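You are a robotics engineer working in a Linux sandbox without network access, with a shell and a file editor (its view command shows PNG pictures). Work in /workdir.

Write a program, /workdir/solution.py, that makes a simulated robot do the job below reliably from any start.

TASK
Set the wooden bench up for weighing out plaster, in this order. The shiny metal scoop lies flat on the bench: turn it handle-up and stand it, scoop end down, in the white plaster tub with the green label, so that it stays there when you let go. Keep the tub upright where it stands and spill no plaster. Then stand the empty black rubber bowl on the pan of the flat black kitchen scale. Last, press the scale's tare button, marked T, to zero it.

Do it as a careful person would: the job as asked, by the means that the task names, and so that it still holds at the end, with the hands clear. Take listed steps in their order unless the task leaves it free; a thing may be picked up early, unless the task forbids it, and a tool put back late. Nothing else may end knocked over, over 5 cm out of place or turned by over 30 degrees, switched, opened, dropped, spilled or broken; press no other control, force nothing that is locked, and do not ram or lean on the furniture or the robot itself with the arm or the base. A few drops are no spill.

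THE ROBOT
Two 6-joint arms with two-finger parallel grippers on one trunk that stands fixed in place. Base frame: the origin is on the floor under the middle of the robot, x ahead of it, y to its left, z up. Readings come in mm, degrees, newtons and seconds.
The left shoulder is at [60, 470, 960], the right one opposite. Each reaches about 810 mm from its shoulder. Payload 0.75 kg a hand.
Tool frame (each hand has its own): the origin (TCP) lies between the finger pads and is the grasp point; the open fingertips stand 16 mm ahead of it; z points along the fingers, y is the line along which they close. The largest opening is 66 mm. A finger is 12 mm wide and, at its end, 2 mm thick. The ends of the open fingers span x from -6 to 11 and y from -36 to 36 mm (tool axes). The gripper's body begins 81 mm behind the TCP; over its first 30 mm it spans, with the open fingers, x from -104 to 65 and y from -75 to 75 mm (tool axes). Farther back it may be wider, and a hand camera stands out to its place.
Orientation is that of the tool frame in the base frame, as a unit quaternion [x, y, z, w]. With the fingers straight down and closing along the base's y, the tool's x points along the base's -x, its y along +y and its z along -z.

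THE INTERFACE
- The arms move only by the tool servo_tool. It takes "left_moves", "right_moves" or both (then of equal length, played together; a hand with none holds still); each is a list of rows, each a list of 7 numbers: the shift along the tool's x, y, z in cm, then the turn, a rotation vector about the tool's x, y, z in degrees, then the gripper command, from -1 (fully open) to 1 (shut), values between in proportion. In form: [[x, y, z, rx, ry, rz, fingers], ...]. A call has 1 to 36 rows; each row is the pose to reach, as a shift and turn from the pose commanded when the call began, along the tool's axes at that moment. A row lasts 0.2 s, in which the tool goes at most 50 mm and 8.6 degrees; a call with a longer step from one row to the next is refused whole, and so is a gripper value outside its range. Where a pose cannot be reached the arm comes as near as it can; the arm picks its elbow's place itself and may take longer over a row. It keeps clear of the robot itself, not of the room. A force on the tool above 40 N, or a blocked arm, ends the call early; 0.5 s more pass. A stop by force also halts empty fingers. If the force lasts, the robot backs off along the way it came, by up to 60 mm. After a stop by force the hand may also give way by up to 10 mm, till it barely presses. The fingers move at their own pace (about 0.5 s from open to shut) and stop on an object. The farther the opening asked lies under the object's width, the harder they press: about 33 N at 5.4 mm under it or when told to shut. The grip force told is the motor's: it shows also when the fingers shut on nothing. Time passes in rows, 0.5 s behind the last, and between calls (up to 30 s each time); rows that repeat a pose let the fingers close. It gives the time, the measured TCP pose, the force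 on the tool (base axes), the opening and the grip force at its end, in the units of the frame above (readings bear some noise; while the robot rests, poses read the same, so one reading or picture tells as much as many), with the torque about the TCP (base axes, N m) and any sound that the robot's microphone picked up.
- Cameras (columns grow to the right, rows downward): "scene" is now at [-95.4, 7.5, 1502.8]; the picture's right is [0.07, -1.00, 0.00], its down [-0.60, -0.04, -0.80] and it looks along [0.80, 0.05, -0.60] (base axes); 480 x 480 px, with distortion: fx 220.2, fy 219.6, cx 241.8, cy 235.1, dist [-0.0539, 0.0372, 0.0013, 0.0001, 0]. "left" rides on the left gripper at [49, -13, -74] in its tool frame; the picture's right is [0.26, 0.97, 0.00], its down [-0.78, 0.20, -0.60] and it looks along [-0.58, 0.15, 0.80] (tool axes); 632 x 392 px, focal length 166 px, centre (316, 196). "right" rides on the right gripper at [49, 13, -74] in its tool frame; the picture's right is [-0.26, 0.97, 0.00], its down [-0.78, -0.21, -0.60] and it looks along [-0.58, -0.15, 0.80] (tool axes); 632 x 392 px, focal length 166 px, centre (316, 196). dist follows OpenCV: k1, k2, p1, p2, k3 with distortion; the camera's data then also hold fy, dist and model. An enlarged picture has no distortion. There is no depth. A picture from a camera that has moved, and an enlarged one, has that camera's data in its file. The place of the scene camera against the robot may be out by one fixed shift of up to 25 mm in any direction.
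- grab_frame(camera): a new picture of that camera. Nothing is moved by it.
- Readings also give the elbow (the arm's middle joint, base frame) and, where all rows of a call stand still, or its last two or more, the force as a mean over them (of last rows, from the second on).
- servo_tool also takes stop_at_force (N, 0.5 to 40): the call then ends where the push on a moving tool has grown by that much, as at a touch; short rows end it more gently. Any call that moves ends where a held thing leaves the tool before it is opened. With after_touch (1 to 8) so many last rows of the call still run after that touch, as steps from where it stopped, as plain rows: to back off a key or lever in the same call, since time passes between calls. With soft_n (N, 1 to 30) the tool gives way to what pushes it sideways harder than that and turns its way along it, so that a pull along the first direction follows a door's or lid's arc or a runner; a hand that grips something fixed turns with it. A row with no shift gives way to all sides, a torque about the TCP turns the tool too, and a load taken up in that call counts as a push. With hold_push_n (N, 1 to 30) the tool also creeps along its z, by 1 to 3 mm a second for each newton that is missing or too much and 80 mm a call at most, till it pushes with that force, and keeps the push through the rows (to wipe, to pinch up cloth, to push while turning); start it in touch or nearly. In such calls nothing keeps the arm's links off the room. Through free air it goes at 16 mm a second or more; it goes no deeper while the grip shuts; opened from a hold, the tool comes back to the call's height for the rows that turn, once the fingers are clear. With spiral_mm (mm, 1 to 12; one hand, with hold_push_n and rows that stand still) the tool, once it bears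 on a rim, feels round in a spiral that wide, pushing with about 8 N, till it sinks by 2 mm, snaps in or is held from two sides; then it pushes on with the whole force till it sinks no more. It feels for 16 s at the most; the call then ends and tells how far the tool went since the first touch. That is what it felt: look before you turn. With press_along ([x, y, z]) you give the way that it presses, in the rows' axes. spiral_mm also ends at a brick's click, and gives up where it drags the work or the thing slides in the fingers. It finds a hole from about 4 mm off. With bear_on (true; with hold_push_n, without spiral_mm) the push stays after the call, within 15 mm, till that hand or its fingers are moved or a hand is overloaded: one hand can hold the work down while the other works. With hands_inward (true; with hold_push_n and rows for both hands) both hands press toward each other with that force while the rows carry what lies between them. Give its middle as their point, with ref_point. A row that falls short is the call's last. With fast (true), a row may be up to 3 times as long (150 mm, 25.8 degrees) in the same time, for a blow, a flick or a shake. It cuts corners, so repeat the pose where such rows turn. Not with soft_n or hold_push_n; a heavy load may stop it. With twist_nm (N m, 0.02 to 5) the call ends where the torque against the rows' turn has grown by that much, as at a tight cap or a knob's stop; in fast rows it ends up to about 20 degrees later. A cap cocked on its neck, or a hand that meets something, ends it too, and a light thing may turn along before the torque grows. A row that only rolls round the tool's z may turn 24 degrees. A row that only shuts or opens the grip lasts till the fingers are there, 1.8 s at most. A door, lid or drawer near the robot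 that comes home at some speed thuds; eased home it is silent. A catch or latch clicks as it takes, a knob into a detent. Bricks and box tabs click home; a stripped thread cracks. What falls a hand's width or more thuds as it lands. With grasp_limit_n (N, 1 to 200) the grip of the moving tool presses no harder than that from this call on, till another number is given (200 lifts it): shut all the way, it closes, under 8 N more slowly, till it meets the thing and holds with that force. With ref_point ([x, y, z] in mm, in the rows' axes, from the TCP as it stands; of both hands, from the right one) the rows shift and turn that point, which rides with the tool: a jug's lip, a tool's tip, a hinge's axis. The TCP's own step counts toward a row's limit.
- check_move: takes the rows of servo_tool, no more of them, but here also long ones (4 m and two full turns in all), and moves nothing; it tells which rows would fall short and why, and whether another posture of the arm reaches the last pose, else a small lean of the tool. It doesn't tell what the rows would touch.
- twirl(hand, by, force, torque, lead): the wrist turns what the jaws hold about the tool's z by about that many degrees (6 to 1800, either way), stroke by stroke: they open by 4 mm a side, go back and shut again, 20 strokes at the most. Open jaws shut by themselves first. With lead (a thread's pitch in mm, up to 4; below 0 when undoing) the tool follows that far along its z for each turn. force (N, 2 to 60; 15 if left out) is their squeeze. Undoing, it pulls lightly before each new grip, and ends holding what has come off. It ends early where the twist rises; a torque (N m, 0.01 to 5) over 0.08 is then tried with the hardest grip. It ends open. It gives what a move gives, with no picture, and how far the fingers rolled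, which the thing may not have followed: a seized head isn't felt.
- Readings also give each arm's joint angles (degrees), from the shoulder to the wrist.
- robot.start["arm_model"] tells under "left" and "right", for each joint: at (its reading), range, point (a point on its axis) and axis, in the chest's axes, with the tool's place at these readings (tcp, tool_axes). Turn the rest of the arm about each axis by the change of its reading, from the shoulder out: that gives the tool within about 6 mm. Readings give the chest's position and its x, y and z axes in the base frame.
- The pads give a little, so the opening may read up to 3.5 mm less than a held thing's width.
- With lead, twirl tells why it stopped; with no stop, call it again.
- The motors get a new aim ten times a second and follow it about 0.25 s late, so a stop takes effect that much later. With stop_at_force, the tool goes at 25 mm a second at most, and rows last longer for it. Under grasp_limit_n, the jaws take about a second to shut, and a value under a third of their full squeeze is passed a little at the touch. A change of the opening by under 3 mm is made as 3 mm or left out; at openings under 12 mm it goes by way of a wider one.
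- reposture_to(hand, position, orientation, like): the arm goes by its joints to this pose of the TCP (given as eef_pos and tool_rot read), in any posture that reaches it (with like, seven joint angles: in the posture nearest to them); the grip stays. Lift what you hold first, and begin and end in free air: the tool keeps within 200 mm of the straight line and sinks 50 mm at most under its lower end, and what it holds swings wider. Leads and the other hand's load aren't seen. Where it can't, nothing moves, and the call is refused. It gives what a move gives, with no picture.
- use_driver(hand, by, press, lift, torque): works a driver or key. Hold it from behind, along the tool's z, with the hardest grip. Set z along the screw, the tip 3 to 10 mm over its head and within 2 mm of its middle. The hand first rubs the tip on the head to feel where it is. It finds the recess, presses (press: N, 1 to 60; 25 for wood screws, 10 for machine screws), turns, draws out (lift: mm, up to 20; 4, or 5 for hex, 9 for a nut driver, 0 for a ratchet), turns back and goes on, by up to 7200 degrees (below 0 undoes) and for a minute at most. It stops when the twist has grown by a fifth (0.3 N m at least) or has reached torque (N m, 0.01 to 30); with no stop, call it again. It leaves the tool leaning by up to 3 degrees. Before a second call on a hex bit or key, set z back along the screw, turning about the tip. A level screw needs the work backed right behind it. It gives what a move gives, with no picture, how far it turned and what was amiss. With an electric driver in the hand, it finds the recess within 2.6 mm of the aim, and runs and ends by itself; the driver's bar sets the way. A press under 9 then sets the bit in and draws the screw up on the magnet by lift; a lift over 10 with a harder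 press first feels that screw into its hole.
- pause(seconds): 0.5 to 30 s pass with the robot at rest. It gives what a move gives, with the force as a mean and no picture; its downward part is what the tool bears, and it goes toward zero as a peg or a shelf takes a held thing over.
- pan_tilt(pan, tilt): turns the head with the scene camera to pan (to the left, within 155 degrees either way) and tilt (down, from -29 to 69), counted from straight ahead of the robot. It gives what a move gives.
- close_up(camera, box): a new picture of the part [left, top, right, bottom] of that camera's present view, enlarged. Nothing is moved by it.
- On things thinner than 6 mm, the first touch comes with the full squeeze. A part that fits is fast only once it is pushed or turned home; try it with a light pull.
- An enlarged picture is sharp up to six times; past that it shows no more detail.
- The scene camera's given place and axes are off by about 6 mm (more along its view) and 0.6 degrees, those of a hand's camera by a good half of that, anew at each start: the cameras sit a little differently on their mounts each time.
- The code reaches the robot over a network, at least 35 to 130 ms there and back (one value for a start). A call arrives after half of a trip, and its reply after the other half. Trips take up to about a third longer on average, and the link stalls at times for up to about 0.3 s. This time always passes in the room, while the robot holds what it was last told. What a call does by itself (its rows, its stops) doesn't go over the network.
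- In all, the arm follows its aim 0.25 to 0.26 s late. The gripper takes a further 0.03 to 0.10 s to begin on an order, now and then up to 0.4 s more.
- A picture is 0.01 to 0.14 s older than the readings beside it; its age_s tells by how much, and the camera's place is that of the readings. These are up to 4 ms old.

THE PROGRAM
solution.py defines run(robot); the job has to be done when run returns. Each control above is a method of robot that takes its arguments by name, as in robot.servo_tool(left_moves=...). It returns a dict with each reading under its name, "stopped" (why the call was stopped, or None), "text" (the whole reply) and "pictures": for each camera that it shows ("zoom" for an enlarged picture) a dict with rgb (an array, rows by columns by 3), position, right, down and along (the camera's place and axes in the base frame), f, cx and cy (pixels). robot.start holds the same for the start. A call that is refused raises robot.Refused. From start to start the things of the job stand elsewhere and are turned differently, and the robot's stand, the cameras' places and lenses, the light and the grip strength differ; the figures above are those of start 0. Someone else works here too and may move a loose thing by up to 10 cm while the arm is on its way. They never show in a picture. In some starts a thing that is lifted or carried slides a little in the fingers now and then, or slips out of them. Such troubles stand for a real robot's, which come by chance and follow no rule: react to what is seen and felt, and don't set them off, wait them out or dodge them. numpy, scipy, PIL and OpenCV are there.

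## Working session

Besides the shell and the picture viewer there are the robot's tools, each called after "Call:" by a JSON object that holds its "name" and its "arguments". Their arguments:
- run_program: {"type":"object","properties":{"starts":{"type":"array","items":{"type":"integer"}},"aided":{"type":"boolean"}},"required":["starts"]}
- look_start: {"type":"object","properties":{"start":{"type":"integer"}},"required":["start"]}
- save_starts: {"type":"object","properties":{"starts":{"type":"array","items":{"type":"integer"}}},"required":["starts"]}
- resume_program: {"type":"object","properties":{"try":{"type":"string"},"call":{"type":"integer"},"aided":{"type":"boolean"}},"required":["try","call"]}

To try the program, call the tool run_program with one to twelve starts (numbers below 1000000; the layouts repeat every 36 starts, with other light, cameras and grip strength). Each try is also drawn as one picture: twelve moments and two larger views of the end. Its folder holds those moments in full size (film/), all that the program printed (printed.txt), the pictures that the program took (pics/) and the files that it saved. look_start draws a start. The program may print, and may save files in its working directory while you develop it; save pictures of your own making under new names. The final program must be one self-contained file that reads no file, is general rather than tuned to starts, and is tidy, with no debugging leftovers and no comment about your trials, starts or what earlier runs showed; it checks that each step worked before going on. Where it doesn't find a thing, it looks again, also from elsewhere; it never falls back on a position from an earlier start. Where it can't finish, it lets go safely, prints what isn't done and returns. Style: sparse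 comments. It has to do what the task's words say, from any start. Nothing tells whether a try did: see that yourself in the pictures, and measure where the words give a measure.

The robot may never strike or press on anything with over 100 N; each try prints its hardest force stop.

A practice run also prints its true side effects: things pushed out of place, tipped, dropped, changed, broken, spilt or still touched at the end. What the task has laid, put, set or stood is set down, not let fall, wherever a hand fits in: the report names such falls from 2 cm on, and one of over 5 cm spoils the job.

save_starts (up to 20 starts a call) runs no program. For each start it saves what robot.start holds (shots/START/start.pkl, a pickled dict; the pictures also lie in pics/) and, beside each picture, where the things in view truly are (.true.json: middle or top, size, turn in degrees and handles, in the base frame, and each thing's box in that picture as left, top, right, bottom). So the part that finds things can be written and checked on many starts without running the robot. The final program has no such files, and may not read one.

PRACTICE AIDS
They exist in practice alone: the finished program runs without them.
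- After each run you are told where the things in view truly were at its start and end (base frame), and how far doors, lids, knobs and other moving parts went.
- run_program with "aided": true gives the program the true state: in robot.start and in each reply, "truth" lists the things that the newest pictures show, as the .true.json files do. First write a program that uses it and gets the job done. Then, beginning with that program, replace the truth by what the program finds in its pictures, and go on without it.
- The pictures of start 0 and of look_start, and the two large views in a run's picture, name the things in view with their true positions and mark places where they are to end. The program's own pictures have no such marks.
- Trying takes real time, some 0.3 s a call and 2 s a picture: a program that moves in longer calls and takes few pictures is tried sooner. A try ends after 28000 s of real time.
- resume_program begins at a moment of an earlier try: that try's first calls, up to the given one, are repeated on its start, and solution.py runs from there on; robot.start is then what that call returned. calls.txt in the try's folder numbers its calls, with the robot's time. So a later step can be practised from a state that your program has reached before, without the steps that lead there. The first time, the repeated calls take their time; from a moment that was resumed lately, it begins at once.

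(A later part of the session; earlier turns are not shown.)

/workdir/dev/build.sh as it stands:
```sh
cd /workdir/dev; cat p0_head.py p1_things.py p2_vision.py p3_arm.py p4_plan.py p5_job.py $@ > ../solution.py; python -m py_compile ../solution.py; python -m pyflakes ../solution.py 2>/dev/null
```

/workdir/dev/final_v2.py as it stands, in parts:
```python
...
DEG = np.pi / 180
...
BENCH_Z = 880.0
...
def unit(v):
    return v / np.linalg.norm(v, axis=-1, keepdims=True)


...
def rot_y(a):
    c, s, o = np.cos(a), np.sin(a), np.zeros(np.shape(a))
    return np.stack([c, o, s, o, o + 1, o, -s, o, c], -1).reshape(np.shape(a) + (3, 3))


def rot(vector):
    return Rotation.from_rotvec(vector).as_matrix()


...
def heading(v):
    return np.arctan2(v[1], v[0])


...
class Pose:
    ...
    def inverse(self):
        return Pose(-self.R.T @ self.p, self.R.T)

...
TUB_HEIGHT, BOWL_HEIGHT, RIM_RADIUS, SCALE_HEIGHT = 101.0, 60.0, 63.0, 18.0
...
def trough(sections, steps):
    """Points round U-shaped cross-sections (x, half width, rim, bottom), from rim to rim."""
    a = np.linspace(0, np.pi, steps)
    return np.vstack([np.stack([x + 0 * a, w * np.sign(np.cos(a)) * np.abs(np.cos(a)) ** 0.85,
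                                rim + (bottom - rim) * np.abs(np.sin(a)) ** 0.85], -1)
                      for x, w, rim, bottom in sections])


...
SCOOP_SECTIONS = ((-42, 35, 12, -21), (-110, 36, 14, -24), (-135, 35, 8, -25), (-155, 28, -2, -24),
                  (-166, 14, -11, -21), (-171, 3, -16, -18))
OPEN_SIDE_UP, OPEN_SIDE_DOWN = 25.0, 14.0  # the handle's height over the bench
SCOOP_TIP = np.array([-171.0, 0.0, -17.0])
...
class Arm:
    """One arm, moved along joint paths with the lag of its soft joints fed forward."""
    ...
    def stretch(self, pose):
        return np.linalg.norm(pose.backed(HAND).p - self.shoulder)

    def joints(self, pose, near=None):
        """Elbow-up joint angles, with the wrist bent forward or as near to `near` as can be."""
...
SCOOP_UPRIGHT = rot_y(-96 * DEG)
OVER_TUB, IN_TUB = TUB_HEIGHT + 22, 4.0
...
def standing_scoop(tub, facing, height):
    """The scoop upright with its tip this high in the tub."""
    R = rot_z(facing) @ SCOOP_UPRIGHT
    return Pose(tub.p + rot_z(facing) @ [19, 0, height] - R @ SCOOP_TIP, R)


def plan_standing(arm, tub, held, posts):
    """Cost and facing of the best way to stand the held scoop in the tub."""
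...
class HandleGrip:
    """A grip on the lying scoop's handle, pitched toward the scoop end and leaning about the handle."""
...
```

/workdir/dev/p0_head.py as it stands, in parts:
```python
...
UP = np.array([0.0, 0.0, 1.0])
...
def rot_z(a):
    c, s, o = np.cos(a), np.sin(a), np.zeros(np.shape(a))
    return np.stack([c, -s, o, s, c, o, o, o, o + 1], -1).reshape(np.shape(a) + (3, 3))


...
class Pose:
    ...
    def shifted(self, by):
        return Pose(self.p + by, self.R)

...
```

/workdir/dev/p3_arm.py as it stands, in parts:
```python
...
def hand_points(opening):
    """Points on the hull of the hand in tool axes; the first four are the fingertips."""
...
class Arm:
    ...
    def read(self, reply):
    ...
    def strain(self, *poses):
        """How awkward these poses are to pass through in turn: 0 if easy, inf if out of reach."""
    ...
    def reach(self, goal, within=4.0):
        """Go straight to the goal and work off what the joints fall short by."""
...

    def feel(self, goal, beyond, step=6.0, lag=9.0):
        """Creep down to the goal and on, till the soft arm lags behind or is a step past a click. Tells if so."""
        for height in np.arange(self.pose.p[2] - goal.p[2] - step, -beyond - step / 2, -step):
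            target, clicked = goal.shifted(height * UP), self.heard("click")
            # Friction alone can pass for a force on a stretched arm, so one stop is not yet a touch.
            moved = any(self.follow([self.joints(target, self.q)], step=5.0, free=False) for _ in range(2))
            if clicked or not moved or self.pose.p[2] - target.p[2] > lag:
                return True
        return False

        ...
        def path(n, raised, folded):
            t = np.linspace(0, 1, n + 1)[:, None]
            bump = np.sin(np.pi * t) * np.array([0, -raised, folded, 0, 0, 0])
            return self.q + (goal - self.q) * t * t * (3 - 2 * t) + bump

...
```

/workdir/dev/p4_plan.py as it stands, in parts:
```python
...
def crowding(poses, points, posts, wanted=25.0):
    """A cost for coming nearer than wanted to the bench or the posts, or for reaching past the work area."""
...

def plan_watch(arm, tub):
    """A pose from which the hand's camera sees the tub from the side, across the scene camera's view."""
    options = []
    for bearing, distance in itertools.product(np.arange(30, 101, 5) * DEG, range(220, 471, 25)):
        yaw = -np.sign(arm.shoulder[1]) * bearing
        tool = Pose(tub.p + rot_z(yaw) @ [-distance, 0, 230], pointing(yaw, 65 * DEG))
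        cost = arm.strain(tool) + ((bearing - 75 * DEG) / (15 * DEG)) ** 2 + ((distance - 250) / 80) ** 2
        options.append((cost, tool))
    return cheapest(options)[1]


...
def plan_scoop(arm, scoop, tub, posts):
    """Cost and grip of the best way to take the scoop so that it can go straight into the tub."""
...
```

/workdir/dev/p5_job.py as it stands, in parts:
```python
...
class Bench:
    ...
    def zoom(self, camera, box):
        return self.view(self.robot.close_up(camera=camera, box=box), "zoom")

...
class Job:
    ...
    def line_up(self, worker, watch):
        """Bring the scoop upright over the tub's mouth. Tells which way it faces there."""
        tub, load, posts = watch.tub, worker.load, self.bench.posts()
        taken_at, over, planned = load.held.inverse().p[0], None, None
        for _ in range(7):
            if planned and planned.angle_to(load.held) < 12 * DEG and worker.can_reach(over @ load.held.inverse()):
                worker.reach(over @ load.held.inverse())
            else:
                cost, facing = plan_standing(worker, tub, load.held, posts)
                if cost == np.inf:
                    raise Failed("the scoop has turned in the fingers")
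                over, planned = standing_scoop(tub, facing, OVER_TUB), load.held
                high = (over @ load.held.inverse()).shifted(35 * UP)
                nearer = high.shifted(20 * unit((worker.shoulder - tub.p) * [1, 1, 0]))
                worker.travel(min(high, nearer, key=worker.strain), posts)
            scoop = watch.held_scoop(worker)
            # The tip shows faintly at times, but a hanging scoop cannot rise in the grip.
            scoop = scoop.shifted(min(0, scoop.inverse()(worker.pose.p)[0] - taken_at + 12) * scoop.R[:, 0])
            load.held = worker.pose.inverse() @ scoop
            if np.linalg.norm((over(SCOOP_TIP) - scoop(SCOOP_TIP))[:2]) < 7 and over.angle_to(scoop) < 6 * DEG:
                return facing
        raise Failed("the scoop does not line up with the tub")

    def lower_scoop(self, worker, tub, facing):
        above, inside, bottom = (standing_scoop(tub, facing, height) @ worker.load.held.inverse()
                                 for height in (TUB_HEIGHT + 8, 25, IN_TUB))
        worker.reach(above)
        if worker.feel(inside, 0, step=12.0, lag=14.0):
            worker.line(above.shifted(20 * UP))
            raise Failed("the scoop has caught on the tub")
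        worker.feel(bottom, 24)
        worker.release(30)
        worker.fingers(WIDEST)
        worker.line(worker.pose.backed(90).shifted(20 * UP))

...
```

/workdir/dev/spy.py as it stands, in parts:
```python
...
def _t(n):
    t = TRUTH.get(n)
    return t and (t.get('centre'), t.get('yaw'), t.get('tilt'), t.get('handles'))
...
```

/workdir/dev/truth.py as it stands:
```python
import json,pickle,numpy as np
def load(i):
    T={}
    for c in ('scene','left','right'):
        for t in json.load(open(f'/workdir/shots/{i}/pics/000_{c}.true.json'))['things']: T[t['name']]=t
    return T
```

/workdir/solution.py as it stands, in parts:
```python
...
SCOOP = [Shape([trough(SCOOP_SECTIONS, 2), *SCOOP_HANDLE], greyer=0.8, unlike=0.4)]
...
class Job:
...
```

```bash
cd /workdir && md5sum solution.py dev/final_v2.py && sed -n 20,75p solution.py && sed -n 348,395p solution.py && sed -n 942,958p solution.py; ls runs | grep -E "start(31|67|103|139|175|391|7231)$"; ls dev
```

```text
6791c118d6d9fbabd4f2a2f5b84de680  solution.py
6791c118d6d9fbabd4f2a2f5b84de680  dev/final_v2.py
    """A step could not be done."""


def unit(v):
    return v / np.linalg.norm(v, axis=-1, keepdims=True)


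def wrap(a):
    return (a + np.pi) % (2 * np.pi) - np.pi


def rot_z(a):
    c, s, o = np.cos(a), np.sin(a), np.zeros(np.shape(a))
    return np.stack([c, -s, o, s, c, o, o, o, o + 1], -1).reshape(np.shape(a) + (3, 3))


def rot_y(a):
    c, s, o = np.cos(a), np.sin(a), np.zeros(np.shape(a))
    return np.stack([c, o, s, o, o + 1, o, -s, o, c], -1).reshape(np.shape(a) + (3, 3))


def rot(vector):
    return Rotation.from_rotvec(vector).as_matrix()


def rotvec(matrix):
    return Rotation.from_matrix(matrix).as_rotvec()


def heading(v):
    return np.arctan2(v[1], v[0])


def frame(y, z):
    return np.stack([np.cross(y, z), y, z], -1)


def pointing(yaw, tilt):
    """Tool axes with the fingers swung out from straight down by tilt, toward yaw."""
    return rot_z(yaw) @ rot_y(np.pi - tilt)


@dataclass
class Pose:
    p: np.ndarray
    R: np.ndarray = field(default_factory=lambda: np.eye(3))

    def __matmul__(self, other):
        return Pose(self.p + self.R @ other.p, self.R @ other.R)

    def __call__(self, points):
        return self.p + np.asarray(points, float) @ self.R.T

    def inverse(self):
        return Pose(-self.R.T @ self.p, self.R.T)



# ---------------------------------------------------------------- arms

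UPPER_ARM, FOREARM, HAND = 305.9, 300.0, 200.0
LONGEST = 598.0  # from the shoulder to the wrist
JOINT_ZERO = np.array([0, 11.3, -11.3, 0, 0, 0]) * DEG
JOINT_LOW = np.array([-170, -60, 0, -168, -100, -170]) * DEG
JOINT_HIGH = np.array([170, 78, 150, 168, 121, 170]) * DEG
# Friction and weight leave each joint this far off its command as it falls or rises (at 500 mm of reach).
LAG = np.array([[0.15, 2.6, 0.8, 0.3, 0.25, 0.17], [-0.15, 0.45, -0.05, -0.2, -0.2, -0.2]]) * DEG
WIDEST, EMPTY = 66.0, 0.7


def hand_points(opening):
    """Points on the hull of the hand in tool axes; the first four are the fingertips."""
    w = opening / 2
    points = [(x, s * (w + out), z)
              for out, z, xs in ((2, 16, (-6, 11)), (20, -20, (-12, 16)), (42, -52, (-18, 20)))
              for x in xs for s in (-1, 1)]
    points += [(x, y, z) for x in (-40, 0, 40) for y in (-75, -38, 0, 38, 75) for z in (-81, -115)]
    points += [(x, y, z) for x in (-104, -72, 65) for y in (-35, 0, 35) for z in (-81, -115)]
    points += [(55, -15, -62), (55, 15, -62)]
    points += [(45 * np.cos(a), 45 * np.sin(a), z) for a in np.arange(8) * 45 * DEG for z in (-160, -215)]
    return np.array(points, float)


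def finger_parts(opening):
    """A convex part round each finger, in tool axes."""
    sections = ((18, 7, 2), (-15, 13, 17), (-30, 14, 35), (-45, 19, 36), (-62, 21, 36))
    return [np.array([(x, s * (opening / 2 + out), z) for z, half, thick in sections
                      for x in (-half, half) for out in (-1, thick)]) for s in (-1, 1)]


def hand_parts(opening):
    return finger_parts(opening) + [hand_points(opening)[12:]]


def clearance(points, posts):
    """Least distance of each set of points from the bench and from posts (x, y, radius, top)."""
    gap = points[..., 2] - BENCH_Z
    for x, y, radius, top in posts:
        side = np.hypot(points[..., 0] - x, points[..., 1] - y) - radius
        over = points[..., 2] - top
        outside = np.hypot(np.maximum(side, 0), np.maximum(over, 0))
        gap = np.minimum(gap, outside + np.minimum(np.maximum(side, over), 0))
    return gap.min(-1)

    """Follows the scoop over the tub from two sides, by what has changed since the tub stood alone."""

    def __init__(self, bench, watcher):
        self.bench, self.watcher, self.tub = bench, watcher, bench.place("tub")
        watcher.opening = WIDEST
        watcher.travel(plan_watch(watcher, self.tub), bench.posts())
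        space = rings((135, -20), (135, 380))
        self.tubs = {"scene": bench.seen["tub"], watcher.side: self.tub}
        self.boxes = {camera: bench.whole(camera).box(tub(space)) for camera, tub in self.tubs.items()}
        self.backgrounds = {}
        self.backgrounds.update(zip(self.boxes, self.views()))

    def views(self):
        """Both pictures, with each camera moved so that it has the tub in the same place."""
        self.bench.steady()
        views = []
        for camera, box in self.boxes.items():
012_start31
016_start31
017_start31
018_start31
019_start31
020_start31
021_start31
022_start31
023_start31
024_start31
025_start31
026_start31
032_start103
035_start391
040_start7231
aided.py
an1.py
an2.py
an3.py
an4.py
build.sh
e1.py
e2.py
ed.py
fake_shift.py
fin.py
final_v1.py
final_v2.py
g1.py
k0.py
kin.py
lg.sh
lib.py
mc.sh
mont.py
moves.py
p0_head.py
p1_things.py
p2_old.py
p2_vision.py
p3_arm.py
p4_old.py
p4_plan.py
p5_job.py
p5_old.py
reach.py
sf.py
show.py
spy.py
t1.py
t10.py
t11.py
t12.py
t13.py
t14.py
t15.py
t16.py
t17.py
t18.py
t19.py
t2.py
t20.py
t21.py
t22.py
t23.py
t24.py
t25.py
t26.py
t27.py
t28.py
t3.py
t4.py
t5.py
t6.py
t7.py
t8.py
t9.py
t_mc.py
t_plan.py
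truth.py
util.py
v1.py
v2.py
v3.py
watch
x1.py
x2.py
x3.py
x4.py
x5.py
```

```bash
cd /workdir && python3 - <<'E'
import os,glob
from PIL import Image, ImageDraw
d='runs/040_start7213/pics/'
fs=sorted(glob.glob(d+'*.png'))
# scene close-ups of the tub that directly precede a hand-camera close-up
pick=[]
for a,b in zip(fs,fs[1:]):
    if 'zoom' in a and 'zoom' in b:
        ia,ib=Image.open(a),Image.open(b)
        if ib.width>ib.height*1.4 and ia.width<=ia.height*1.2: pick.append(a)
print([os.path.basename(p) for p in pick])
pick=pick[:18]+['runs/040_start7231/pics/'+os.path.basename(sorted(glob.glob('runs/040_start7231/pics/*zoom.png'))[0])]
W=Image.new('RGB',(6*260,((len(pick)+5)//6)*260))
for i,f in enumerate(pick):
    im=Image.open(f).convert('RGB'); im.thumbnail((258,258))
    x=(i%6)*260;y=(i//6)*260
    W.paste(im,(x,y)); ImageDraw.Draw(W).text((x+2,y+2),f[14:18]+' '+os.path.basename(f),fill=(255,255,0))
W.save('/tmp/s7213.png')
E
```

```text
['021_zoom.png', '042_zoom.png', '076_zoom.png', '096_zoom.png', '127_zoom.png', '150_zoom.png', '165_zoom.png', '204_zoom.png', '241_zoom.png', '257_zoom.png', '261_zoom.png', '265_zoom.png', '288_zoom.png']
```

View /tmp/s7213.png

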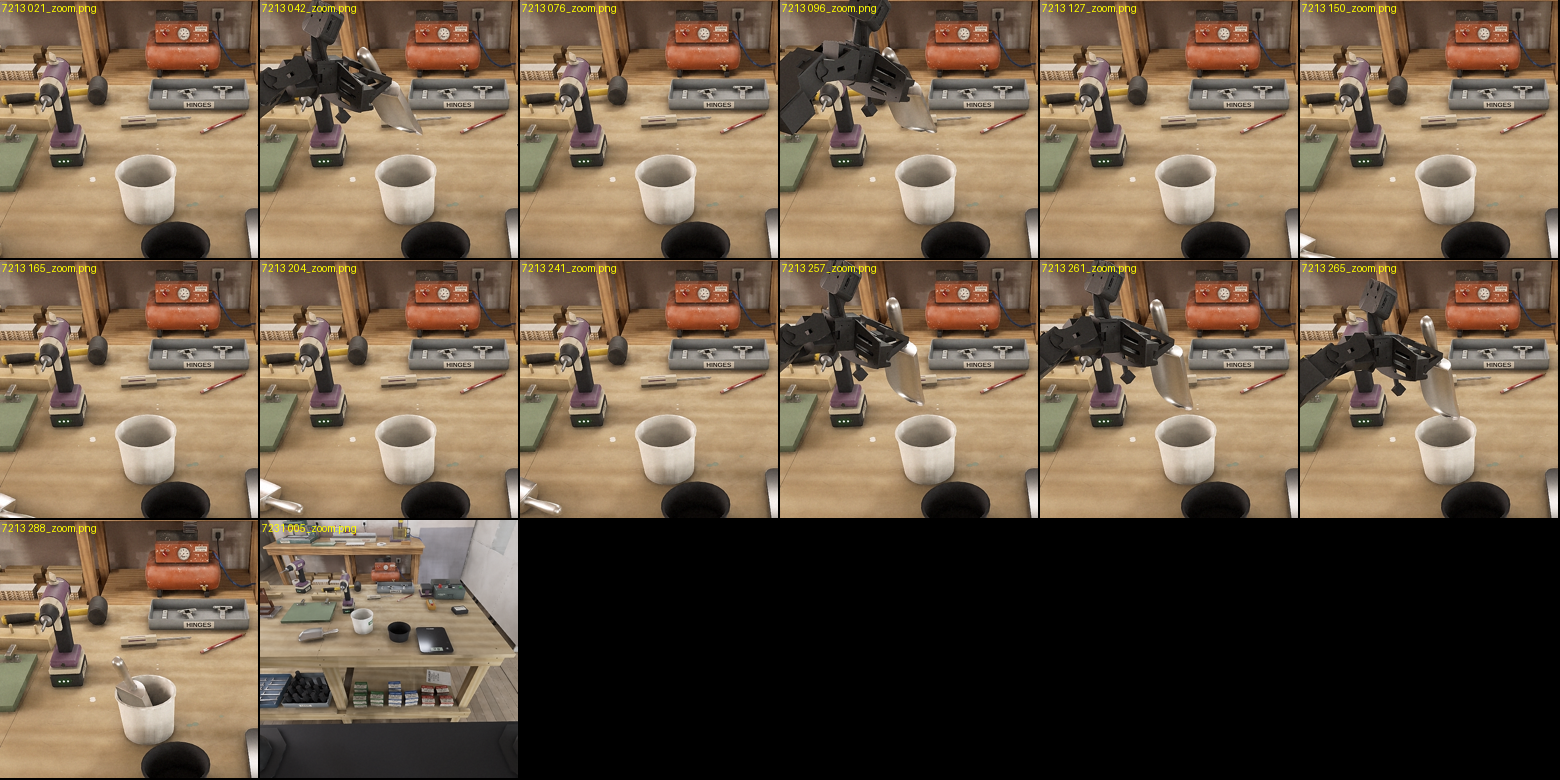

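```bash
cd /workdir/dev && sed -n 1,30p t_plan.py; cat > t29.py <<'E'
import sys,pickle,glob,numpy as np
sys.path.insert(0,'/workdir')
import importlib.util
spec=importlib.util.spec_from_file_location('s',sys.argv[1]);S=importlib.util.module_from_spec(spec);sys.modules['s']=S;spec.loader.exec_module(S)
from s import *
np.set_printoptions(precision=1,suppress=True,linewidth=200)
class R: start=pickle.load(open(sorted(glob.glob('/workdir/shots/*/start.pkl'))[0],'rb'))
arm=Arm(R,'left');print(arm.shoulder,SCOOP_TIP,RIM_RADIUS,TUB_HEIGHT,BENCH_Z,OPEN_SIDE_UP,OPEN_SIDE_DOWN)
for up in (True,False):
  sc=Pose(np.array([620,350,BENCH_Z+(OPEN_SIDE_UP if up else OPEN_SIDE_DOWN)]),np.eye(3) if up else rot([np.pi,0,0]))
  for d in (700,725,740,755,770):
    tub=Pose(np.r_[arm.shoulder[:2]+d*unit(np.array([671,-311.])),BENCH_Z])
    row=[]
    for pitch in (-15,-10,0,10,20,30,35):
        held=HandleGrip(pitch*DEG).held(sc)
        c,f=plan_standing(arm,tub,held,[(*tub.p[:2],RIM_RADIUS,BENCH_Z+TUB_HEIGHT)])
        g=held.inverse();ahead=heading(tub.p-arm.shoulder)-heading((SCOOP_UPRIGHT@g.R)[:,2])
        o,dn=(standing_scoop(tub,ahead,h)@g for h in(OVER_TUB,IN_TUB))
        row.append(f'{pitch}:{c:5.1f} s{arm.stretch(o):.0f}/{arm.stretch(dn):.0f} q4 {arm.joints(o)[4]/DEG:.0f}/{arm.joints(dn)[4]/DEG:.0f}')
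    print(up,d,' | '.join(row))
E
python3 t29.py final_v2.py; sed -n '/^SCOOP_TIP/,/^SCOOP_HULL/p;/^TUB_HEIGHT\|RIM_RADIUS =\|^TUB_PARTS\|^WORK_LOW\|^SAFE_LOW/p' final_v2.py | head -30
```

```text
exec(open('/workdir/dev/lib.py').read())
from truth import load
class Rb: pass
np.set_printoptions(precision=0,suppress=True)
for i in range(int(sys.argv[1]),36,2):
    r=Rb(); r.start=pickle.load(open(f'../shots/{i}/start.pkl','rb'))
    L=Arm(r,'left'); R=Arm(r,'right'); T=load(i)
    sc,tub,bowl,scale=[tpose(T,n) for n in ('scoop','tub','bowl','scale')]
    pt=(*tub.p[:2],63,981); pb=(*bowl.p[:2],63,940); ps=(*scale.p[:2],120,900); P=[pt,pb,ps]
    t0=time.time()
    c,g=plan_scoop(L,sc,tub,P); o=f'{i} scoop {c:.1f} '
    far=lambda g,sc:f'a{g.pitch/DEG:.0f} b{g.lean/DEG:.0f} s{L.stretch(g.on(sc)):.0f}'
    if c>9:
        c,g=plan_any_grip(L,sc,P); o+=f' ANY {c:.1f} '+far(g,sc)
        L.load=Load(SCOOP_HULL,g.on(sc).inverse()@sc,sc,50)
        sc=plan_laying(L,tub,P)
        c,g=plan_scoop(L,sc,tub,P); o+=f' lay {sc.p[:2]} {heading(sc.R[:,0])/DEG:.0f} -> {c:.1f} '
    o+=far(g,sc); h=g.on(sc).inverse()@sc
    c,b=plan_standing(L,tub,h,P); o+=f' stand {c:.1f} s{L.stretch(standing_scoop(tub,b,OVER_TUB)@h.inverse()):.0f}'
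    w=plan_watch(R,tub); o+=f' watch s{R.stretch(w):.0f}'
    P=[(*tub.p[:2],80,1110)]
    c,g=plan_bowl(R,bowl,scale(PAN),P); w=g.on(bowl)
    o+=f' | bowl {c:.1f} sw{g.swing/DEG:.0f} l{g.lean/DEG:.0f} s{R.stretch(w):.0f} left {wall_grips(L,bowl,P)[0][0] if c>10 else 0:.0f}'
    print(o,flush=True)
[ 59.9 470.1 960.1] [-171.    0.  -17.] 63.0 101.0 880.0 25.0 14.0
True 700 -15:  inf s518/503 q4 38/55 | -10:  inf s518/498 q4 32/48 | 0:  inf s523/496 q4 17/35 | 10:  3.1 s533/500 q4 2/21 | 20:  0.4 s552/511 q4 15/5 | 30:  2.9 s576/531 q4 34/11 | 35:  9.6 s590/543 q4 45/20
True 725 -15:  inf s542/528 q4 34/50 | -10:  inf s542/523 q4 28/44 | 0:  inf s546/521 q4 13/31 | 10:  3.9 s556/524 q4 2/17 | 20:  2.8 s574/536 q4 20/1 | 30:  inf s599/555 q4 42/16 | 35:  inf s612/567 q4 53/25
True 740 -15:  inf s557/543 q4 31/47 | -10:  inf s556/538 q4 25/41 | 0:  inf s561/536 q4 10/28 | 10:  5.8 s570/539 q4 5/14 | 20: 10.1 s588/550 q4 24/2 | 30:  inf s612/569 q4 46/19 | 35:  inf s626/581 q4 52/29
True 755 -15:  inf s572/558 q4 28/44 | -10:  inf s571/553 q4 21/38 | 0:  inf s575/551 q4 7/25 | 10: 11.9 s584/554 q4 9/11 | 20:  inf s602/565 q4 30/5 | 30:  inf s625/584 q4 46/23 | 35:  inf s639/595 q4 51/34
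True 770 -15:  inf s586/573 q4 23/40 | -10:  inf s585/568 q4 17/34 | 0:  inf s589/566 q4 2/22 | 10:  inf s598/569 q4 15/8 | 20:  inf s615/580 q4 33/9 | 30:  inf s639/598 q4 45/30 | 35:  inf s652/610 q4 51/41
False 700 -15:  inf s535/511 q4 19/37 | -10:  inf s539/512 q4 12/30 | 0:  7.7 s554/519 q4 5/15 | 10:  3.0 s573/532 q4 23/1 | 20:  inf s599/553 q4 45/19 | 30:  inf s630/580 q4 62/38 | 35:  inf s646/595 q4 67/51
False 725 -15:  inf s559/536 q4 15/32 | -10:  inf s563/536 q4 7/25 | 0: 10.8 s577/544 q4 10/10 | 10: 22.1 s595/556 q4 30/6 | 20:  inf s621/577 q4 49/24 | 30:  inf s651/603 q4 61/49 | 35:  inf s668/619 q4 66/57
False 740 -15:  inf s573/551 q4 12/29 | -10:  inf s577/551 q4 4/22 | 0: 21.4 s591/558 q4 14/7 | 10:  inf s609/571 q4 36/9 | 20:  inf s634/591 q4 48/29 | 30:  inf s665/618 q4 60/50 | 35:  inf s681/633 q4 66/56
False 755 -15:  inf s588/566 q4 7/26 | -10:  inf s591/566 q4 1/19 | 0:  inf s605/573 q4 23/3 | 10:  inf s623/585 q4 35/14 | 20:  inf s648/605 q4 48/38 | 30:  inf s678/632 q4 59/50 | 35:  inf s694/647 q4 65/56
False 770 -15:  inf s602/581 q4 0/21 | -10:  inf s606/581 q4 9/14 | 0:  inf s619/588 q4 22/1 | 10:  inf s637/600 q4 35/20 | 20:  inf s661/620 q4 47/37 | 30:  inf s691/646 q4 59/49 | 35:  inf s708/661 q4 64/55
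WORK_LOW, WORK_HIGH = np.array([440.0, -600.0]), np.array([790.0, 600.0])
SAFE_LOW, SAFE_HIGH = WORK_LOW + [50, 35], WORK_HIGH - 35
TUB_HEIGHT, BOWL_HEIGHT, RIM_RADIUS, SCALE_HEIGHT = 101.0, 60.0, 63.0, 18.0
SCOOP_TIP = np.array([-171.0, 0.0, -17.0])
SCOOP_BODY = trough(SCOOP_SECTIONS, 13)
SCOOP_HANDLE = [np.roll(rings(*profile), 1, axis=1) for profile in
                (((7, -42), (7, -12)), ((7, -12), (9, 15), (9.5, 35), (7.5, 44), (2, 47)))]
SCOOP_HULL = np.vstack([trough(SCOOP_SECTIONS, 4), [47, 0, 0]])
TUB_PARTS = [rings((54.5, 0), (60.5, 96)), rings((RIM_RADIUS, 96), (RIM_RADIUS, TUB_HEIGHT))]
```

```bash
cd /workdir/dev && grep -n "SCOOP_SECTIONS =" -A3 final_v2.py; grep -n "def trough" -A10 final_v2.py; grep -n "facing\|SCOOP_UPRIGHT" p*_*.py | grep -v _old | cut -c1-170; cat > t30.py <<'E'
import sys,numpy as np,importlib.util
spec=importlib.util.spec_from_file_location('s','final_v2.py');S=importlib.util.module_from_spec(spec);sys.modules['s']=S;spec.loader.exec_module(S)
from s import *
pts=np.vstack([trough(SCOOP_SECTIONS,13)]).reshape(-1,3)
dense=np.vstack([a+(b-a)*t for a,b in zip(pts[:-13].reshape(-1,13,3),pts[13:].reshape(-1,13,3)) for t in np.linspace(0,1,12)]) if len(pts)%13==0 else pts
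for lean in (-18,-12,-6,0,6,12,18,24):
    R=rot_y(-(90+lean)*DEG); res=[]
    for off in range(-15,45):
        g=99
        for h in np.arange(4,101,8):
            p=(dense-SCOOP_TIP)@R.T+[off,0,h]; p=p[p[:,2]<101]
            g=min(g,(52+6*p[:,2]/101-np.hypot(p[:,0],p[:,1])).min())
        res.append((g,off))
    print(lean,'best gap %.1f at %d'%max(res),' gap at 19: %.1f'%res[34][0], ' lowest point vs tip %.1f'%((dense-SCOOP_TIP)@R[2]).min())
E
python3 t30.py
```

```text
131:SCOOP_SECTIONS = ((-42, 35, 12, -21), (-110, 36, 14, -24), (-135, 35, 8, -25), (-155, 28, -2, -24),
132-                  (-166, 14, -11, -21), (-171, 3, -16, -18))
133-OPEN_SIDE_UP, OPEN_SIDE_DOWN = 25.0, 14.0  # the handle's height over the bench
134-SCOOP_TIP = np.array([-171.0, 0.0, -17.0])
117:def trough(sections, steps):
118-    """Points round U-shaped cross-sections (x, half width, rim, bottom), from rim to rim."""
119-    a = np.linspace(0, np.pi, steps)
120-    return np.vstack([np.stack([x + 0 * a, w * np.sign(np.cos(a)) * np.abs(np.cos(a)) ** 0.85,
121-                                rim + (bottom - rim) * np.abs(np.sin(a)) ** 0.85], -1)
122-                      for x, w, rim, bottom in sections])
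123-
124-
125-def slab(length, width, corner, *levels):
126-    points = rings(*((corner, z) for z in levels))
127-    return points + np.sign(points) * [length / 2 - corner, width / 2 - corner, 0]
p4_plan.py:3:SCOOP_UPRIGHT = rot_y(-96 * DEG)
p4_plan.py:26:def standing_scoop(tub, facing, height):
p4_plan.py:28:    R = rot_z(facing) @ SCOOP_UPRIGHT
p4_plan.py:29:    return Pose(tub.p + rot_z(facing) @ [19, 0, height] - R @ SCOOP_TIP, R)
p4_plan.py:33:    """Cost and facing of the best way to stand the held scoop in the tub."""
p4_plan.py:35:    ahead = heading(tub.p - arm.shoulder) - heading((SCOOP_UPRIGHT @ grip.R)[:, 2])
p4_plan.py:37:        facing = ahead + np.sign(arm.shoulder[1]) * swing
p4_plan.py:38:        over, down = (standing_scoop(tub, facing, height) @ grip for height in (OVER_TUB, IN_TUB))
p4_plan.py:41:            plan = min(plan, (cost + crowding([down], hand_points(50), posts), facing))
p5_job.py:157:    def scoop_stands(self, facing, sure):
p5_job.py:160:            near = standing_scoop(self.tub, facing + turn * DEG, IN_TUB)
p5_job.py:288:                cost, facing = plan_standing(worker, tub, load.held, posts)
p5_job.py:291:                over, planned = standing_scoop(tub, facing, OVER_TUB), load.held
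p5_job.py:300:                return facing
p5_job.py:303:    def lower_scoop(self, worker, tub, facing):
p5_job.py:304:        above, inside, bottom = (standing_scoop(tub, facing, height) @ worker.load.held.inverse()
p5_job.py:327:            facing, sure = self.line_up(worker, watch), 0.28
p5_job.py:328:            self.lower_scoop(worker, watch.tub, facing)
p5_job.py:334:            facing, sure = 0.0, 0.45  # it may yet have slipped into the tub
p5_job.py:336:        bench.scoop_in_tub = watch.scoop_stands(facing, sure)
-18 best gap 18.1 at 2  gap at 19: 3.1  lowest point vs tip -0.3
-12 best gap 19.1 at 11  gap at 19: 12.7  lowest point vs tip -0.2
-6 best gap 19.5 at 19  gap at 19: 19.5  lowest point vs tip -0.1
0 best gap 19.0 at 23  gap at 19: 17.9  lowest point vs tip -0.0
6 best gap 18.5 at 28  gap at 19: 15.3  lowest point vs tip -0.1
12 best gap 17.4 at 31  gap at 19: 10.4  lowest point vs tip -0.2
18 best gap 14.0 at 36  gap at 19: 2.1  lowest point vs tip -0.3
24 best gap 9.4 at 41  gap at 19: -7.7  lowest point vs tip -0.4
```

```bash
cd /workdir/dev && python3 - <<'E'
def edit(f,*pairs):
    s=open(f).read()
    for a,b in pairs:
        assert s.count(a)==1,a
        s=s.replace(a,b)
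    open(f,'w').write(s)
s=open('p4_plan.py').read()
old=s[s.index('def standing_scoop'):s.index('def plan_watch')]
edit('p4_plan.py',(old,'''def standing_scoop(tub, facing, slant, height):
    """The scoop with its tip this high in the tub, on a way in that is slanted toward its open side."""
    R = rot_z(facing) @ SCOOP_UPRIGHT @ rot_y(-slant)
    tip = [19 + (70 - height) * np.tan(slant), 0, height]
    return Pose(tub.p + rot_z(facing) @ tip - R @ SCOOP_TIP, R)


def plan_standing(arm, tub, held, posts):
    """Cost, facing and slant of the best way to stand the held scoop in the tub; a slant saves reach."""
    grip, plan = held.inverse(), (np.inf, 0.0, 0.0)
    fingers = (SCOOP_UPRIGHT @ grip.R)[:, 2]
    ahead = heading(tub.p - arm.shoulder) - heading(fingers)
    for slant, swing in itertools.product(np.sign(fingers[0]) * SLANTS, np.arange(-50, 31, 5) * DEG):
        cost = (slant / (6 * DEG)) ** 2 + abs(swing + 25 * DEG) / (20 * DEG)
        if cost < plan[0]:
            facing = ahead + np.sign(arm.shoulder[1]) * swing
            over, down = (standing_scoop(tub, facing, slant, height) @ grip for height in (OVER_TUB, IN_TUB))
            cost += arm.strain(over, down)
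            if cost < plan[0]:
                plan = min(plan, (cost + crowding([down], hand_points(50), posts), facing, slant))
    return plan


'''),("SCOOP_UPRIGHT = rot_y(-96 * DEG)\n","SCOOP_UPRIGHT = rot_y(-96 * DEG)\nSLANTS = np.array([0, 6, 12, 16]) * DEG\n"))
edit('p3_arm.py',("def feel(self, goal, beyond, step=6.0, lag=9.0):","def feel(self, goal, beyond, step=6.0, lag=9.0, way=UP):"),
 ("target, clicked = goal.shifted(height * UP), self","target, clicked = goal.shifted(height * way / way[2]), self"))
edit('p5_job.py',("facing + turn * DEG, IN_TUB)","facing + turn * DEG, 0.0, IN_TUB)"),
 ('"""Bring the scoop upright over the tub\'s mouth. Tells which way it faces there."""','"""Bring the scoop handle-up over the tub\'s mouth. Tells how it faces and slants there."""'),
 ("cost, facing = plan_standing(","cost, facing, slant = plan_standing("),
 ("standing_scoop(tub, facing, OVER_TUB), load.held","standing_scoop(tub, facing, slant, OVER_TUB), load.held"),
 ("                return facing\n","                return facing, slant\n"),
 ("def lower_scoop(self, worker, tub, facing):","def lower_scoop(self, worker, tub, facing, slant):"),
 ("(standing_scoop(tub, facing, height) @ worker","(standing_scoop(tub, facing, slant, height) @ worker"),
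 ("step=12.0, lag=14.0):","step=12.0, lag=14.0, way=above.p - inside.p):"),
 ("""            facing, sure = self.line_up(worker, watch), 0.28
            self.lower_scoop(worker, watch.tub, facing)
""","""            (facing, slant), sure = self.line_up(worker, watch), 0.28
            self.lower_scoop(worker, watch.tub, facing, slant)
"""))
E
cat p0_head.py p1_things.py p2_vision.py p3_arm.py p4_plan.py p5_job.py > cand.py; python -m pyflakes cand.py; cat > t31.py <<'E'
import sys,pickle,glob,time,numpy as np,importlib.util
def load(f,n):
    spec=importlib.util.spec_from_file_location(n,f);S=importlib.util.module_from_spec(spec);sys.modules[n]=S;spec.loader.exec_module(S);return S
O=load('final_v2.py','o');load('cand.py','s')
from s import *
class R: start=pickle.load(open(sorted(glob.glob('/workdir/shots/*/start.pkl'))[0],'rb'))
arm=Arm(R,'left')
pts=trough(SCOOP_SECTIONS,13).reshape(-1,13,3)
dense=np.vstack([a+(b-a)*t for a,b in zip(pts[:-1],pts[1:]) for t in np.linspace(0,1,12)])
for sl in (-16,-12,-6,0,6,12,16):
    g=[]
    for h in (100,75,50,25,4):
        p=standing_scoop(Pose(np.zeros(3)),0,sl*DEG,h)(dense);p=p[p[:,2]<101]
        g.append(round((52+6*p[:,2]/101-np.hypot(p[:,0],p[:,1])).min()))
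    print('slant',sl,'gaps',g)
for up in (True,False):
  sc=Pose(np.array([620,350,BENCH_Z+(OPEN_SIDE_UP if up else OPEN_SIDE_DOWN)]),np.eye(3) if up else rot([np.pi,0,0]))
  for d in (560,650,700,725,740,755,770,785):
    tub=Pose(np.r_[arm.shoulder[:2]+d*unit(np.array([671,-311.])),BENCH_Z]);P=[(*tub.p[:2],RIM_RADIUS,BENCH_Z+TUB_HEIGHT)]
    row=[]
    for pitch in (0,10,20,30,40,50,60):
        held=HandleGrip(pitch*DEG).held(sc)
        c,f,s=plan_standing(arm,tub,held,P)
        row.append(f'{pitch}: {O.plan_standing(arm,tub,held,P)[0]:4.1f}>{c:4.1f}@{s/DEG:3.0f}')
    print('up' if up else 'dn',d,' | '.join(row))
t=time.process_time();plan_scoop(arm,sc,tub,P);print(time.process_time()-t)
E
python3 t31.py
```

```text
slant -16 gaps [29, 24, 22, 19, 15]
slant -12 gaps [31, 25, 22, 18, 15]
slant -6 gaps [34, 26, 21, 17, 15]
slant 0 gaps [38, 26, 19, 17, 15]
slant 6 gaps [41, 23, 17, 15, 15]
slant 12 gaps [44, 20, 14, 13, 12]
slant 16 gaps [47, 17, 12, 11, 11]
up 560 0:  inf> 9.5@  6 | 10:  3.1> 2.9@  6 | 20:  0.0> 0.0@  0 | 30:  0.0> 0.0@  0 | 40:  0.0> 0.0@  0 | 50:  0.0> 0.0@  0 | 60:  0.1> 0.1@  0
up 650 0:  inf> 9.5@  6 | 10:  3.1> 2.9@  6 | 20:  0.0> 0.0@  0 | 30:  0.0> 0.0@  0 | 40:  0.7> 0.7@  0 | 50: 18.1> 1.4@  6 | 60:  inf> 5.1@ 12
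up 700 0:  inf> 9.5@  6 | 10:  3.1> 2.9@  6 | 20:  0.4> 0.4@  0 | 30:  2.9> 1.1@  6 | 40:  inf> 2.4@  6 | 50:  inf> 5.1@ 12 | 60:  inf>10.3@ 16
up 725 0:  inf> 9.5@  6 | 10:  3.9> 2.9@  6 | 20:  2.8> 1.3@  6 | 30:  inf> 2.6@  6 | 40:  inf> 4.7@ 12 | 50:  inf> 7.2@ 12 | 60:  inf>13.1@ 16
up 740 0:  inf> 9.5@  6 | 10:  5.8> 3.1@  6 | 20: 10.1> 1.9@  6 | 30:  inf> 4.3@ 12 | 40:  inf> 5.5@ 12 | 50:  inf> 9.8@ 16 | 60:  inf>36.1@ 16
up 755 0:  inf>10.0@  6 | 10: 11.9> 3.9@  6 | 20:  inf> 3.3@  6 | 30:  inf> 5.2@ 12 | 40:  inf> 7.2@ 12 | 50:  inf>11.5@ 16 | 60:  inf> inf@  0
up 770 0:  inf>11.0@  6 | 10:  inf> 5.7@ 12 | 20:  inf> 5.0@ 12 | 30:  inf> 6.4@ 12 | 40:  inf> 9.9@ 16 | 50:  inf>25.9@ 16 | 60:  inf> inf@  0
up 785 0:  inf>13.8@ 12 | 10:  inf> 6.5@ 12 | 20:  inf> 6.7@ 12 | 30:  inf> 9.7@ 16 | 40:  inf>13.0@ 16 | 50:  inf> inf@  0 | 60:  inf> inf@  0
dn 560 0:  7.2> 7.2@ -0 | 10:  0.8> 0.8@ -0 | 20:  0.0> 0.0@ -0 | 30:  0.0> 0.0@ -0 | 40:  0.0> 0.0@ -0 | 50:  3.6> 1.0@ -6 | 60:  inf> 4.0@-12
dn 650 0:  7.2> 7.2@ -0 | 10:  0.8> 0.8@ -0 | 20:  0.4> 0.4@ -0 | 30:  5.2> 1.3@ -6 | 40:  inf> 4.2@-12 | 50:  inf> 7.0@-12 | 60:  inf>17.5@-16
dn 700 0:  7.7> 7.7@ -0 | 10:  3.0> 2.7@ -6 | 20:  inf> 2.4@ -6 | 30:  inf> 4.8@-12 | 40:  inf> 8.0@-16 | 50:  inf>30.8@-16 | 60:  inf> inf@  0
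dn 725 0: 10.8>10.8@ -0 | 10: 22.1> 4.3@ -6 | 20:  inf> 4.6@-12 | 30:  inf> 6.9@-12 | 40:  inf>10.8@-16 | 50:  inf> inf@  0 | 60:  inf> inf@  0
dn 740 0: 21.4>15.2@-16 | 10:  inf> 6.3@-12 | 20:  inf> 5.6@-12 | 30:  inf> 9.0@-16 | 40:  inf>33.3@-16 | 50:  inf> inf@  0 | 60:  inf> inf@  0
dn 755 0:  inf>15.4@-16 | 10:  inf> 7.7@-12 | 20:  inf> 8.5@-12 | 30:  inf>11.1@-16 | 40:  inf> inf@  0 | 50:  inf> inf@  0 | 60:  inf> inf@  0
dn 770 0:  inf>16.0@-16 | 10:  inf>10.1@-12 | 20:  inf>10.0@-16 | 30:  inf>26.0@-16 | 40:  inf> inf@  0 | 50:  inf> inf@  0 | 60:  inf> inf@  0
dn 785 0:  inf>17.5@-16 | 10:  inf>12.6@-16 | 20:  inf>16.5@-16 | 30:  inf> inf@  0 | 40:  inf> inf@  0 | 50:  inf> inf@  0 | 60:  inf> inf@  0
0.08378566499999995
python3.13: No module named pyflakes
```

```bash
cd /workdir/dev && cat > say_slant.py <<'E'

_lower = Job.lower_scoop
def lower_scoop(self, worker, tub, facing, slant):
    print('lower: slant', round(slant / DEG), 'stretch', round(worker.stretch(worker.pose)), 'lie', 'up' if self.bench.lies['scoop'].look is SCOOP else 'upturned', 'true', _t('flour scoop'))
    _lower(self, worker, tub, facing, slant)
Job.lower_scoop = lower_scoop
E
sh build.sh spy.py say_slant.py; wc -l ../solution.py
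```

```text
1333 ../solution.py
```

Call:
{"name": "run_program", "arguments": {"starts": [7231,7213,7200,7228,7267], "aided": true}}

```text
start 7231: the program ran to its end; ended at 287 s after 186 calls; force stops 0; side effects: none; picture: runs/041_start7231/film.png
truly, at the start (base frame, mm): flour scoop middle [654.0, 398.0, 901.0], turned -78.0 degrees; plaster tub middle [731.0, 159.0, 930.0], turned 0.0 degrees; rubber bowl middle [652.0, -46.0, 910.0], turned -9.0 degrees; kitchen scale pan top [628.0, -230.0, 898.0], turned -90.0 degrees
truly, at the end (base frame, mm): flour scoop middle [712.0, 179.0, 979.0], turned 139.0 degrees; plaster tub middle [731.0, 159.0, 930.0], turned -1.0 degrees; rubber bowl middle [742.0, -33.0, 910.0], turned -12.0 degrees; kitchen scale pan top [628.0, -230.0, 898.0], turned -90.0 degrees
truly, parts that move: kitchen scale tare button slides from 0 (shut) to 2 (open) mm: -0 at the start, -0 to -0 on the way, -0 at the end; laser measure key slides from 0 (shut) to 4 (open) mm: -0 at the start, -0 to -0 on the way, -0 at the end; cordless driver chuck turns from 0 (shut) to 360 (open) degrees: -0 at the start, -0 to -0 on the way, -0 at the end; fourth hinge screw slides from 0 (shut) to 10 (open) mm: 0 at the start, 0 to 0 on the way, 0 at the end; third hinge screw slides from 0 (shut) to 10 (open) mm: 0 at the start, 0 to 0 on the way, 0 at the end; cordless driver direction switch turns from 0 (shut) to 90 (open) degrees: 0 at the start, 0 to 0 on the way, 0 at the end; second hinge screw slides from 0 (shut) to 10 (open) mm: 0 at the start, 0 to 0 on the way, 0 at the end; cordless driver trigger slides from 0 (shut) to 8 (open) mm: -0 at the start, -0 to -0 on the way, -0 at the end
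Trouble: the scoop has turned in the fingers.
lower: slant 6 stretch 565 lie up true ([715.0, 174.0, 1106.0], 129.0, 101, [[706.0, 188.0, 1169.0]])
Trouble: the bowl has moved.
Trouble: the bowl is out of reach.
Trouble: the bowl is out of reach.
Trouble: the bowl is out of reach.
Trouble: the bowl is out of reach.
Trouble: the bowl is out of reach.
Trouble: the bowl is out of reach.
Trouble: the bowl is out of reach.
Trouble: the bowl is out of reach.
Trouble: the bowl is out of reach.
Trouble: the bowl is out of reach.
Trouble: the bowl is out of reach.
Trouble: the bowl is out of reach.
Not done: stand the bowl on the scale; tare the scale.
calls 186 pics 96 clock 235.0 cpu 67

start 7213: the program ran to its end; ended at 193 s after 116 calls; force stops 0; side effects: none; picture: runs/041_start7213/film.png
truly, at the start (base frame, mm): flour scoop middle [529.0, 417.0, 901.0], turned -136.0 degrees; plaster tub middle [690.0, 111.0, 930.0], turned 119.0 degrees; rubber bowl middle [512.0, 45.0, 910.0], turned -169.0 degrees; kitchen scale pan top [578.0, -180.0, 898.0], turned -90.0 degrees; kitchen scale tare button middle [474.0, -235.0, 899.0], slid to -0.0 (shut 0.0, open 2.0); kitchen scale middle [560.0, -180.0, 889.0], turned -90.0 degrees
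truly, at the end (base frame, mm): flour scoop middle [669.0, 128.0, 978.0], turned 144.0 degrees; plaster tub middle [690.0, 111.0, 930.0], turned 118.0 degrees; rubber bowl middle [577.0, -176.0, 928.0], turned -152.0 degrees; kitchen scale tare button middle [474.0, -235.0, 899.0], slid to -0.0 (shut 0.0, open 2.0)
truly, parts that move: kitchen scale tare button slides from 0 (shut) to 2 (open) mm: -0 at the start, -0 to 2 on the way, -0 at the end; laser measure key slides from 0 (shut) to 4 (open) mm: -0 at the start, -0 to -0 on the way, -0 at the end; cordless driver chuck turns from 0 (shut) to 360 (open) degrees: -0 at the start, -0 to -0 on the way, -0 at the end; cordless driver trigger slides from 0 (shut) to 8 (open) mm: -0 at the start, -0 to -0 on the way, -0 at the end; cordless driver direction switch turns from 0 (shut) to 90 (open) degrees: 0 at the start, 0 to 0 on the way, 0 at the end
lower: slant 12 stretch 576 lie up true ([662.0, 136.0, 1094.0], 142.0, 108, [[644.0, 152.0, 1155.0]])
Done.
calls 116 pics 40 clock 173.3 cpu 21

start 7200: the program ran to its end; ended at 179 s after 110 calls; force stops 0; side effects: none; picture: runs/041_start7200/film.png
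truly, at the start (base frame, mm): flour scoop middle [579.0, 360.0, 901.0], turned -84.0 degrees; plaster tub middle [688.0, 108.0, 930.0], turned 95.0 degrees; rubber bowl middle [569.0, -101.0, 910.0], turned 83.0 degrees; kitchen scale pan top [578.0, -280.0, 898.0], turned -90.0 degrees; kitchen scale middle [560.0, -280.0, 889.0], turned -90.0 degrees
truly, at the end (base frame, mm): flour scoop middle [677.0, 136.0, 980.0], turned 114.0 degrees; plaster tub middle [688.0, 109.0, 930.0], turned 95.0 degrees; rubber bowl middle [582.0, -277.0, 928.0], turned 45.0 degrees; kitchen scale tare button middle [474.0, -335.0, 899.0], slid to -0.0 (shut 0.0, open 2.0)
truly, parts that move: kitchen scale tare button slides from 0 (shut) to 2 (open) mm: -0 at the start, -0 to 2 on the way, -0 at the end; laser measure key slides from 0 (shut) to 4 (open) mm: -0 at the start, -0 to -0 on the way, -0 at the end; cordless driver chuck turns from 0 (shut) to 360 (open) degrees: -0 at the start, -0 to -0 on the way, -0 at the end; cordless driver trigger slides from 0 (shut) to 8 (open) mm: -0 at the start, -0 to -0 on the way, -0 at the end; cordless driver direction switch turns from 0 (shut) to 90 (open) degrees: 0 at the start, 0 to 0 on the way, 0 at the end; third hinge screw slides from 0 (shut) to 10 (open) mm: 0 at the start, 0 to 0 on the way, 0 at the end; second hinge screw slides from 0 (shut) to 10 (open) mm: 0 at the start, 0 to 0 on the way, 0 at the end; fourth hinge screw slides from 0 (shut) to 10 (open) mm: 0 at the start, 0 to 0 on the way, 0 at the end
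lower: slant 6 stretch 601 lie up true ([679.0, 129.0, 1099.0], 106.0, 101, [[676.0, 146.0, 1162.0]])
Done.
calls 110 pics 38 clock 161.4 cpu 20

start 7228: the program ran to its end; ended at 200 s after 117 calls; force stops 0; side effects: none; picture: runs/041_start7228/film.png
truly, at the start (base frame, mm): flour scoop middle [596.0, 329.0, 901.0], turned 28.0 degrees; plaster tub middle [684.0, 104.0, 930.0], turned 104.0 degrees; rubber bowl middle [496.0, 93.0, 910.0], turned -87.0 degrees; kitchen scale pan top [578.0, -180.0, 898.0], turned -90.0 degrees; kitchen scale tare button middle [474.0, -235.0, 899.0], slid to -0.0 (shut 0.0, open 2.0); kitchen scale middle [560.0, -180.0, 889.0], turned -90.0 degrees
truly, at the end (base frame, mm): flour scoop middle [658.0, 120.0, 983.0], turned 143.0 degrees; plaster tub middle [684.0, 104.0, 930.0], turned 104.0 degrees; rubber bowl middle [575.0, -188.0, 928.0], turned -85.0 degrees; kitchen scale tare button middle [474.0, -235.0, 899.0], slid to -0.0 (shut 0.0, open 2.0)
truly, parts that move: kitchen scale tare button slides from 0 (shut) to 2 (open) mm: -0 at the start, -0 to 2 on the way, -0 at the end; laser measure key slides from 0 (shut) to 4 (open) mm: -0 at the start, -0 to -0 on the way, -0 at the end; cordless driver chuck turns from 0 (shut) to 360 (open) degrees: -0 at the start, -0 to -0 on the way, -0 at the end; cordless driver trigger slides from 0 (shut) to 8 (open) mm: -0 at the start, -0 to -0 on the way, -0 at the end; cordless driver direction switch turns from 0 (shut) to 90 (open) degrees: 0 at the start, 0 to 0 on the way, 0 at the end; third rail dowel slides from 0 (shut) to 14 (open) mm: 0 at the start, 0 to 0 on the way, 0 at the end; fourth hinge screw slides from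 0 (shut) to 10 (open) mm: 0 at the start, 0 to 0 on the way, 0 at the end; third hinge screw slides from 0 (shut) to 10 (open) mm: 0 at the start, 0 to 0 on the way, 0 at the end
lower: slant 0 stretch 601 lie up true ([679.0, 105.0, 1107.0], 146.0, 94, [[672.0, 111.0, 1172.0]])
Done.
calls 117 pics 39 clock 178.8 cpu 21

start 7267: the program ran to its end; ended at 182 s after 112 calls; force stops 0; side effects: none; picture: runs/041_start7267/film.png
truly, at the start (base frame, mm): flour scoop middle [654.0, 398.0, 901.0], turned -78.0 degrees; plaster tub middle [731.0, 159.0, 930.0], turned 0.0 degrees; rubber bowl middle [652.0, -46.0, 910.0], turned -9.0 degrees; kitchen scale pan top [628.0, -230.0, 898.0], turned -90.0 degrees
truly, at the end (base frame, mm): flour scoop middle [717.0, 186.0, 981.0], turned 119.0 degrees; plaster tub middle [731.0, 160.0, 930.0], turned -1.0 degrees; rubber bowl middle [631.0, -226.0, 928.0], turned -52.0 degrees; kitchen scale pan top [628.0, -230.0, 898.0], turned -90.0 degrees; kitchen scale tare button middle [524.0, -285.0, 899.0], slid to -0.0 (shut 0.0, open 2.0)
truly, parts that move: kitchen scale tare button slides from 0 (shut) to 2 (open) mm: -0 at the start, -0 to 1.6 on the way, -0 at the end; laser measure key slides from 0 (shut) to 4 (open) mm: -0 at the start, -0 to -0 on the way, -0 at the end; cordless driver chuck turns from 0 (shut) to 360 (open) degrees: -0 at the start, -0 to -0 on the way, -0 at the end; cordless driver trigger slides from 0 (shut) to 8 (open) mm: -0 at the start, -0 to -0 on the way, -0 at the end; cordless driver direction switch turns from 0 (shut) to 90 (open) degrees: 0 at the start, 0 to 0 on the way, 0 at the end; third hinge screw slides from 0 (shut) to 10 (open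) mm: 0 at the start, 0 to 0 on the way, 0 at the end; second hinge screw slides from 0 (shut) to 10 (open) mm: 0 at the start, 0 to 0 on the way, 0 at the end; first hinge screw slides from 0 (shut) to 10 (open) mm: 0 at the start, 0 to 0 on the way, 0 at the end
lower: slant 6 stretch 589 lie up true ([719.0, 179.0, 1113.0], 103.0, 102, [[716.0, 197.0, 1176.0]])
Done.
calls 112 pics 38 clock 164.1 cpu 20
```

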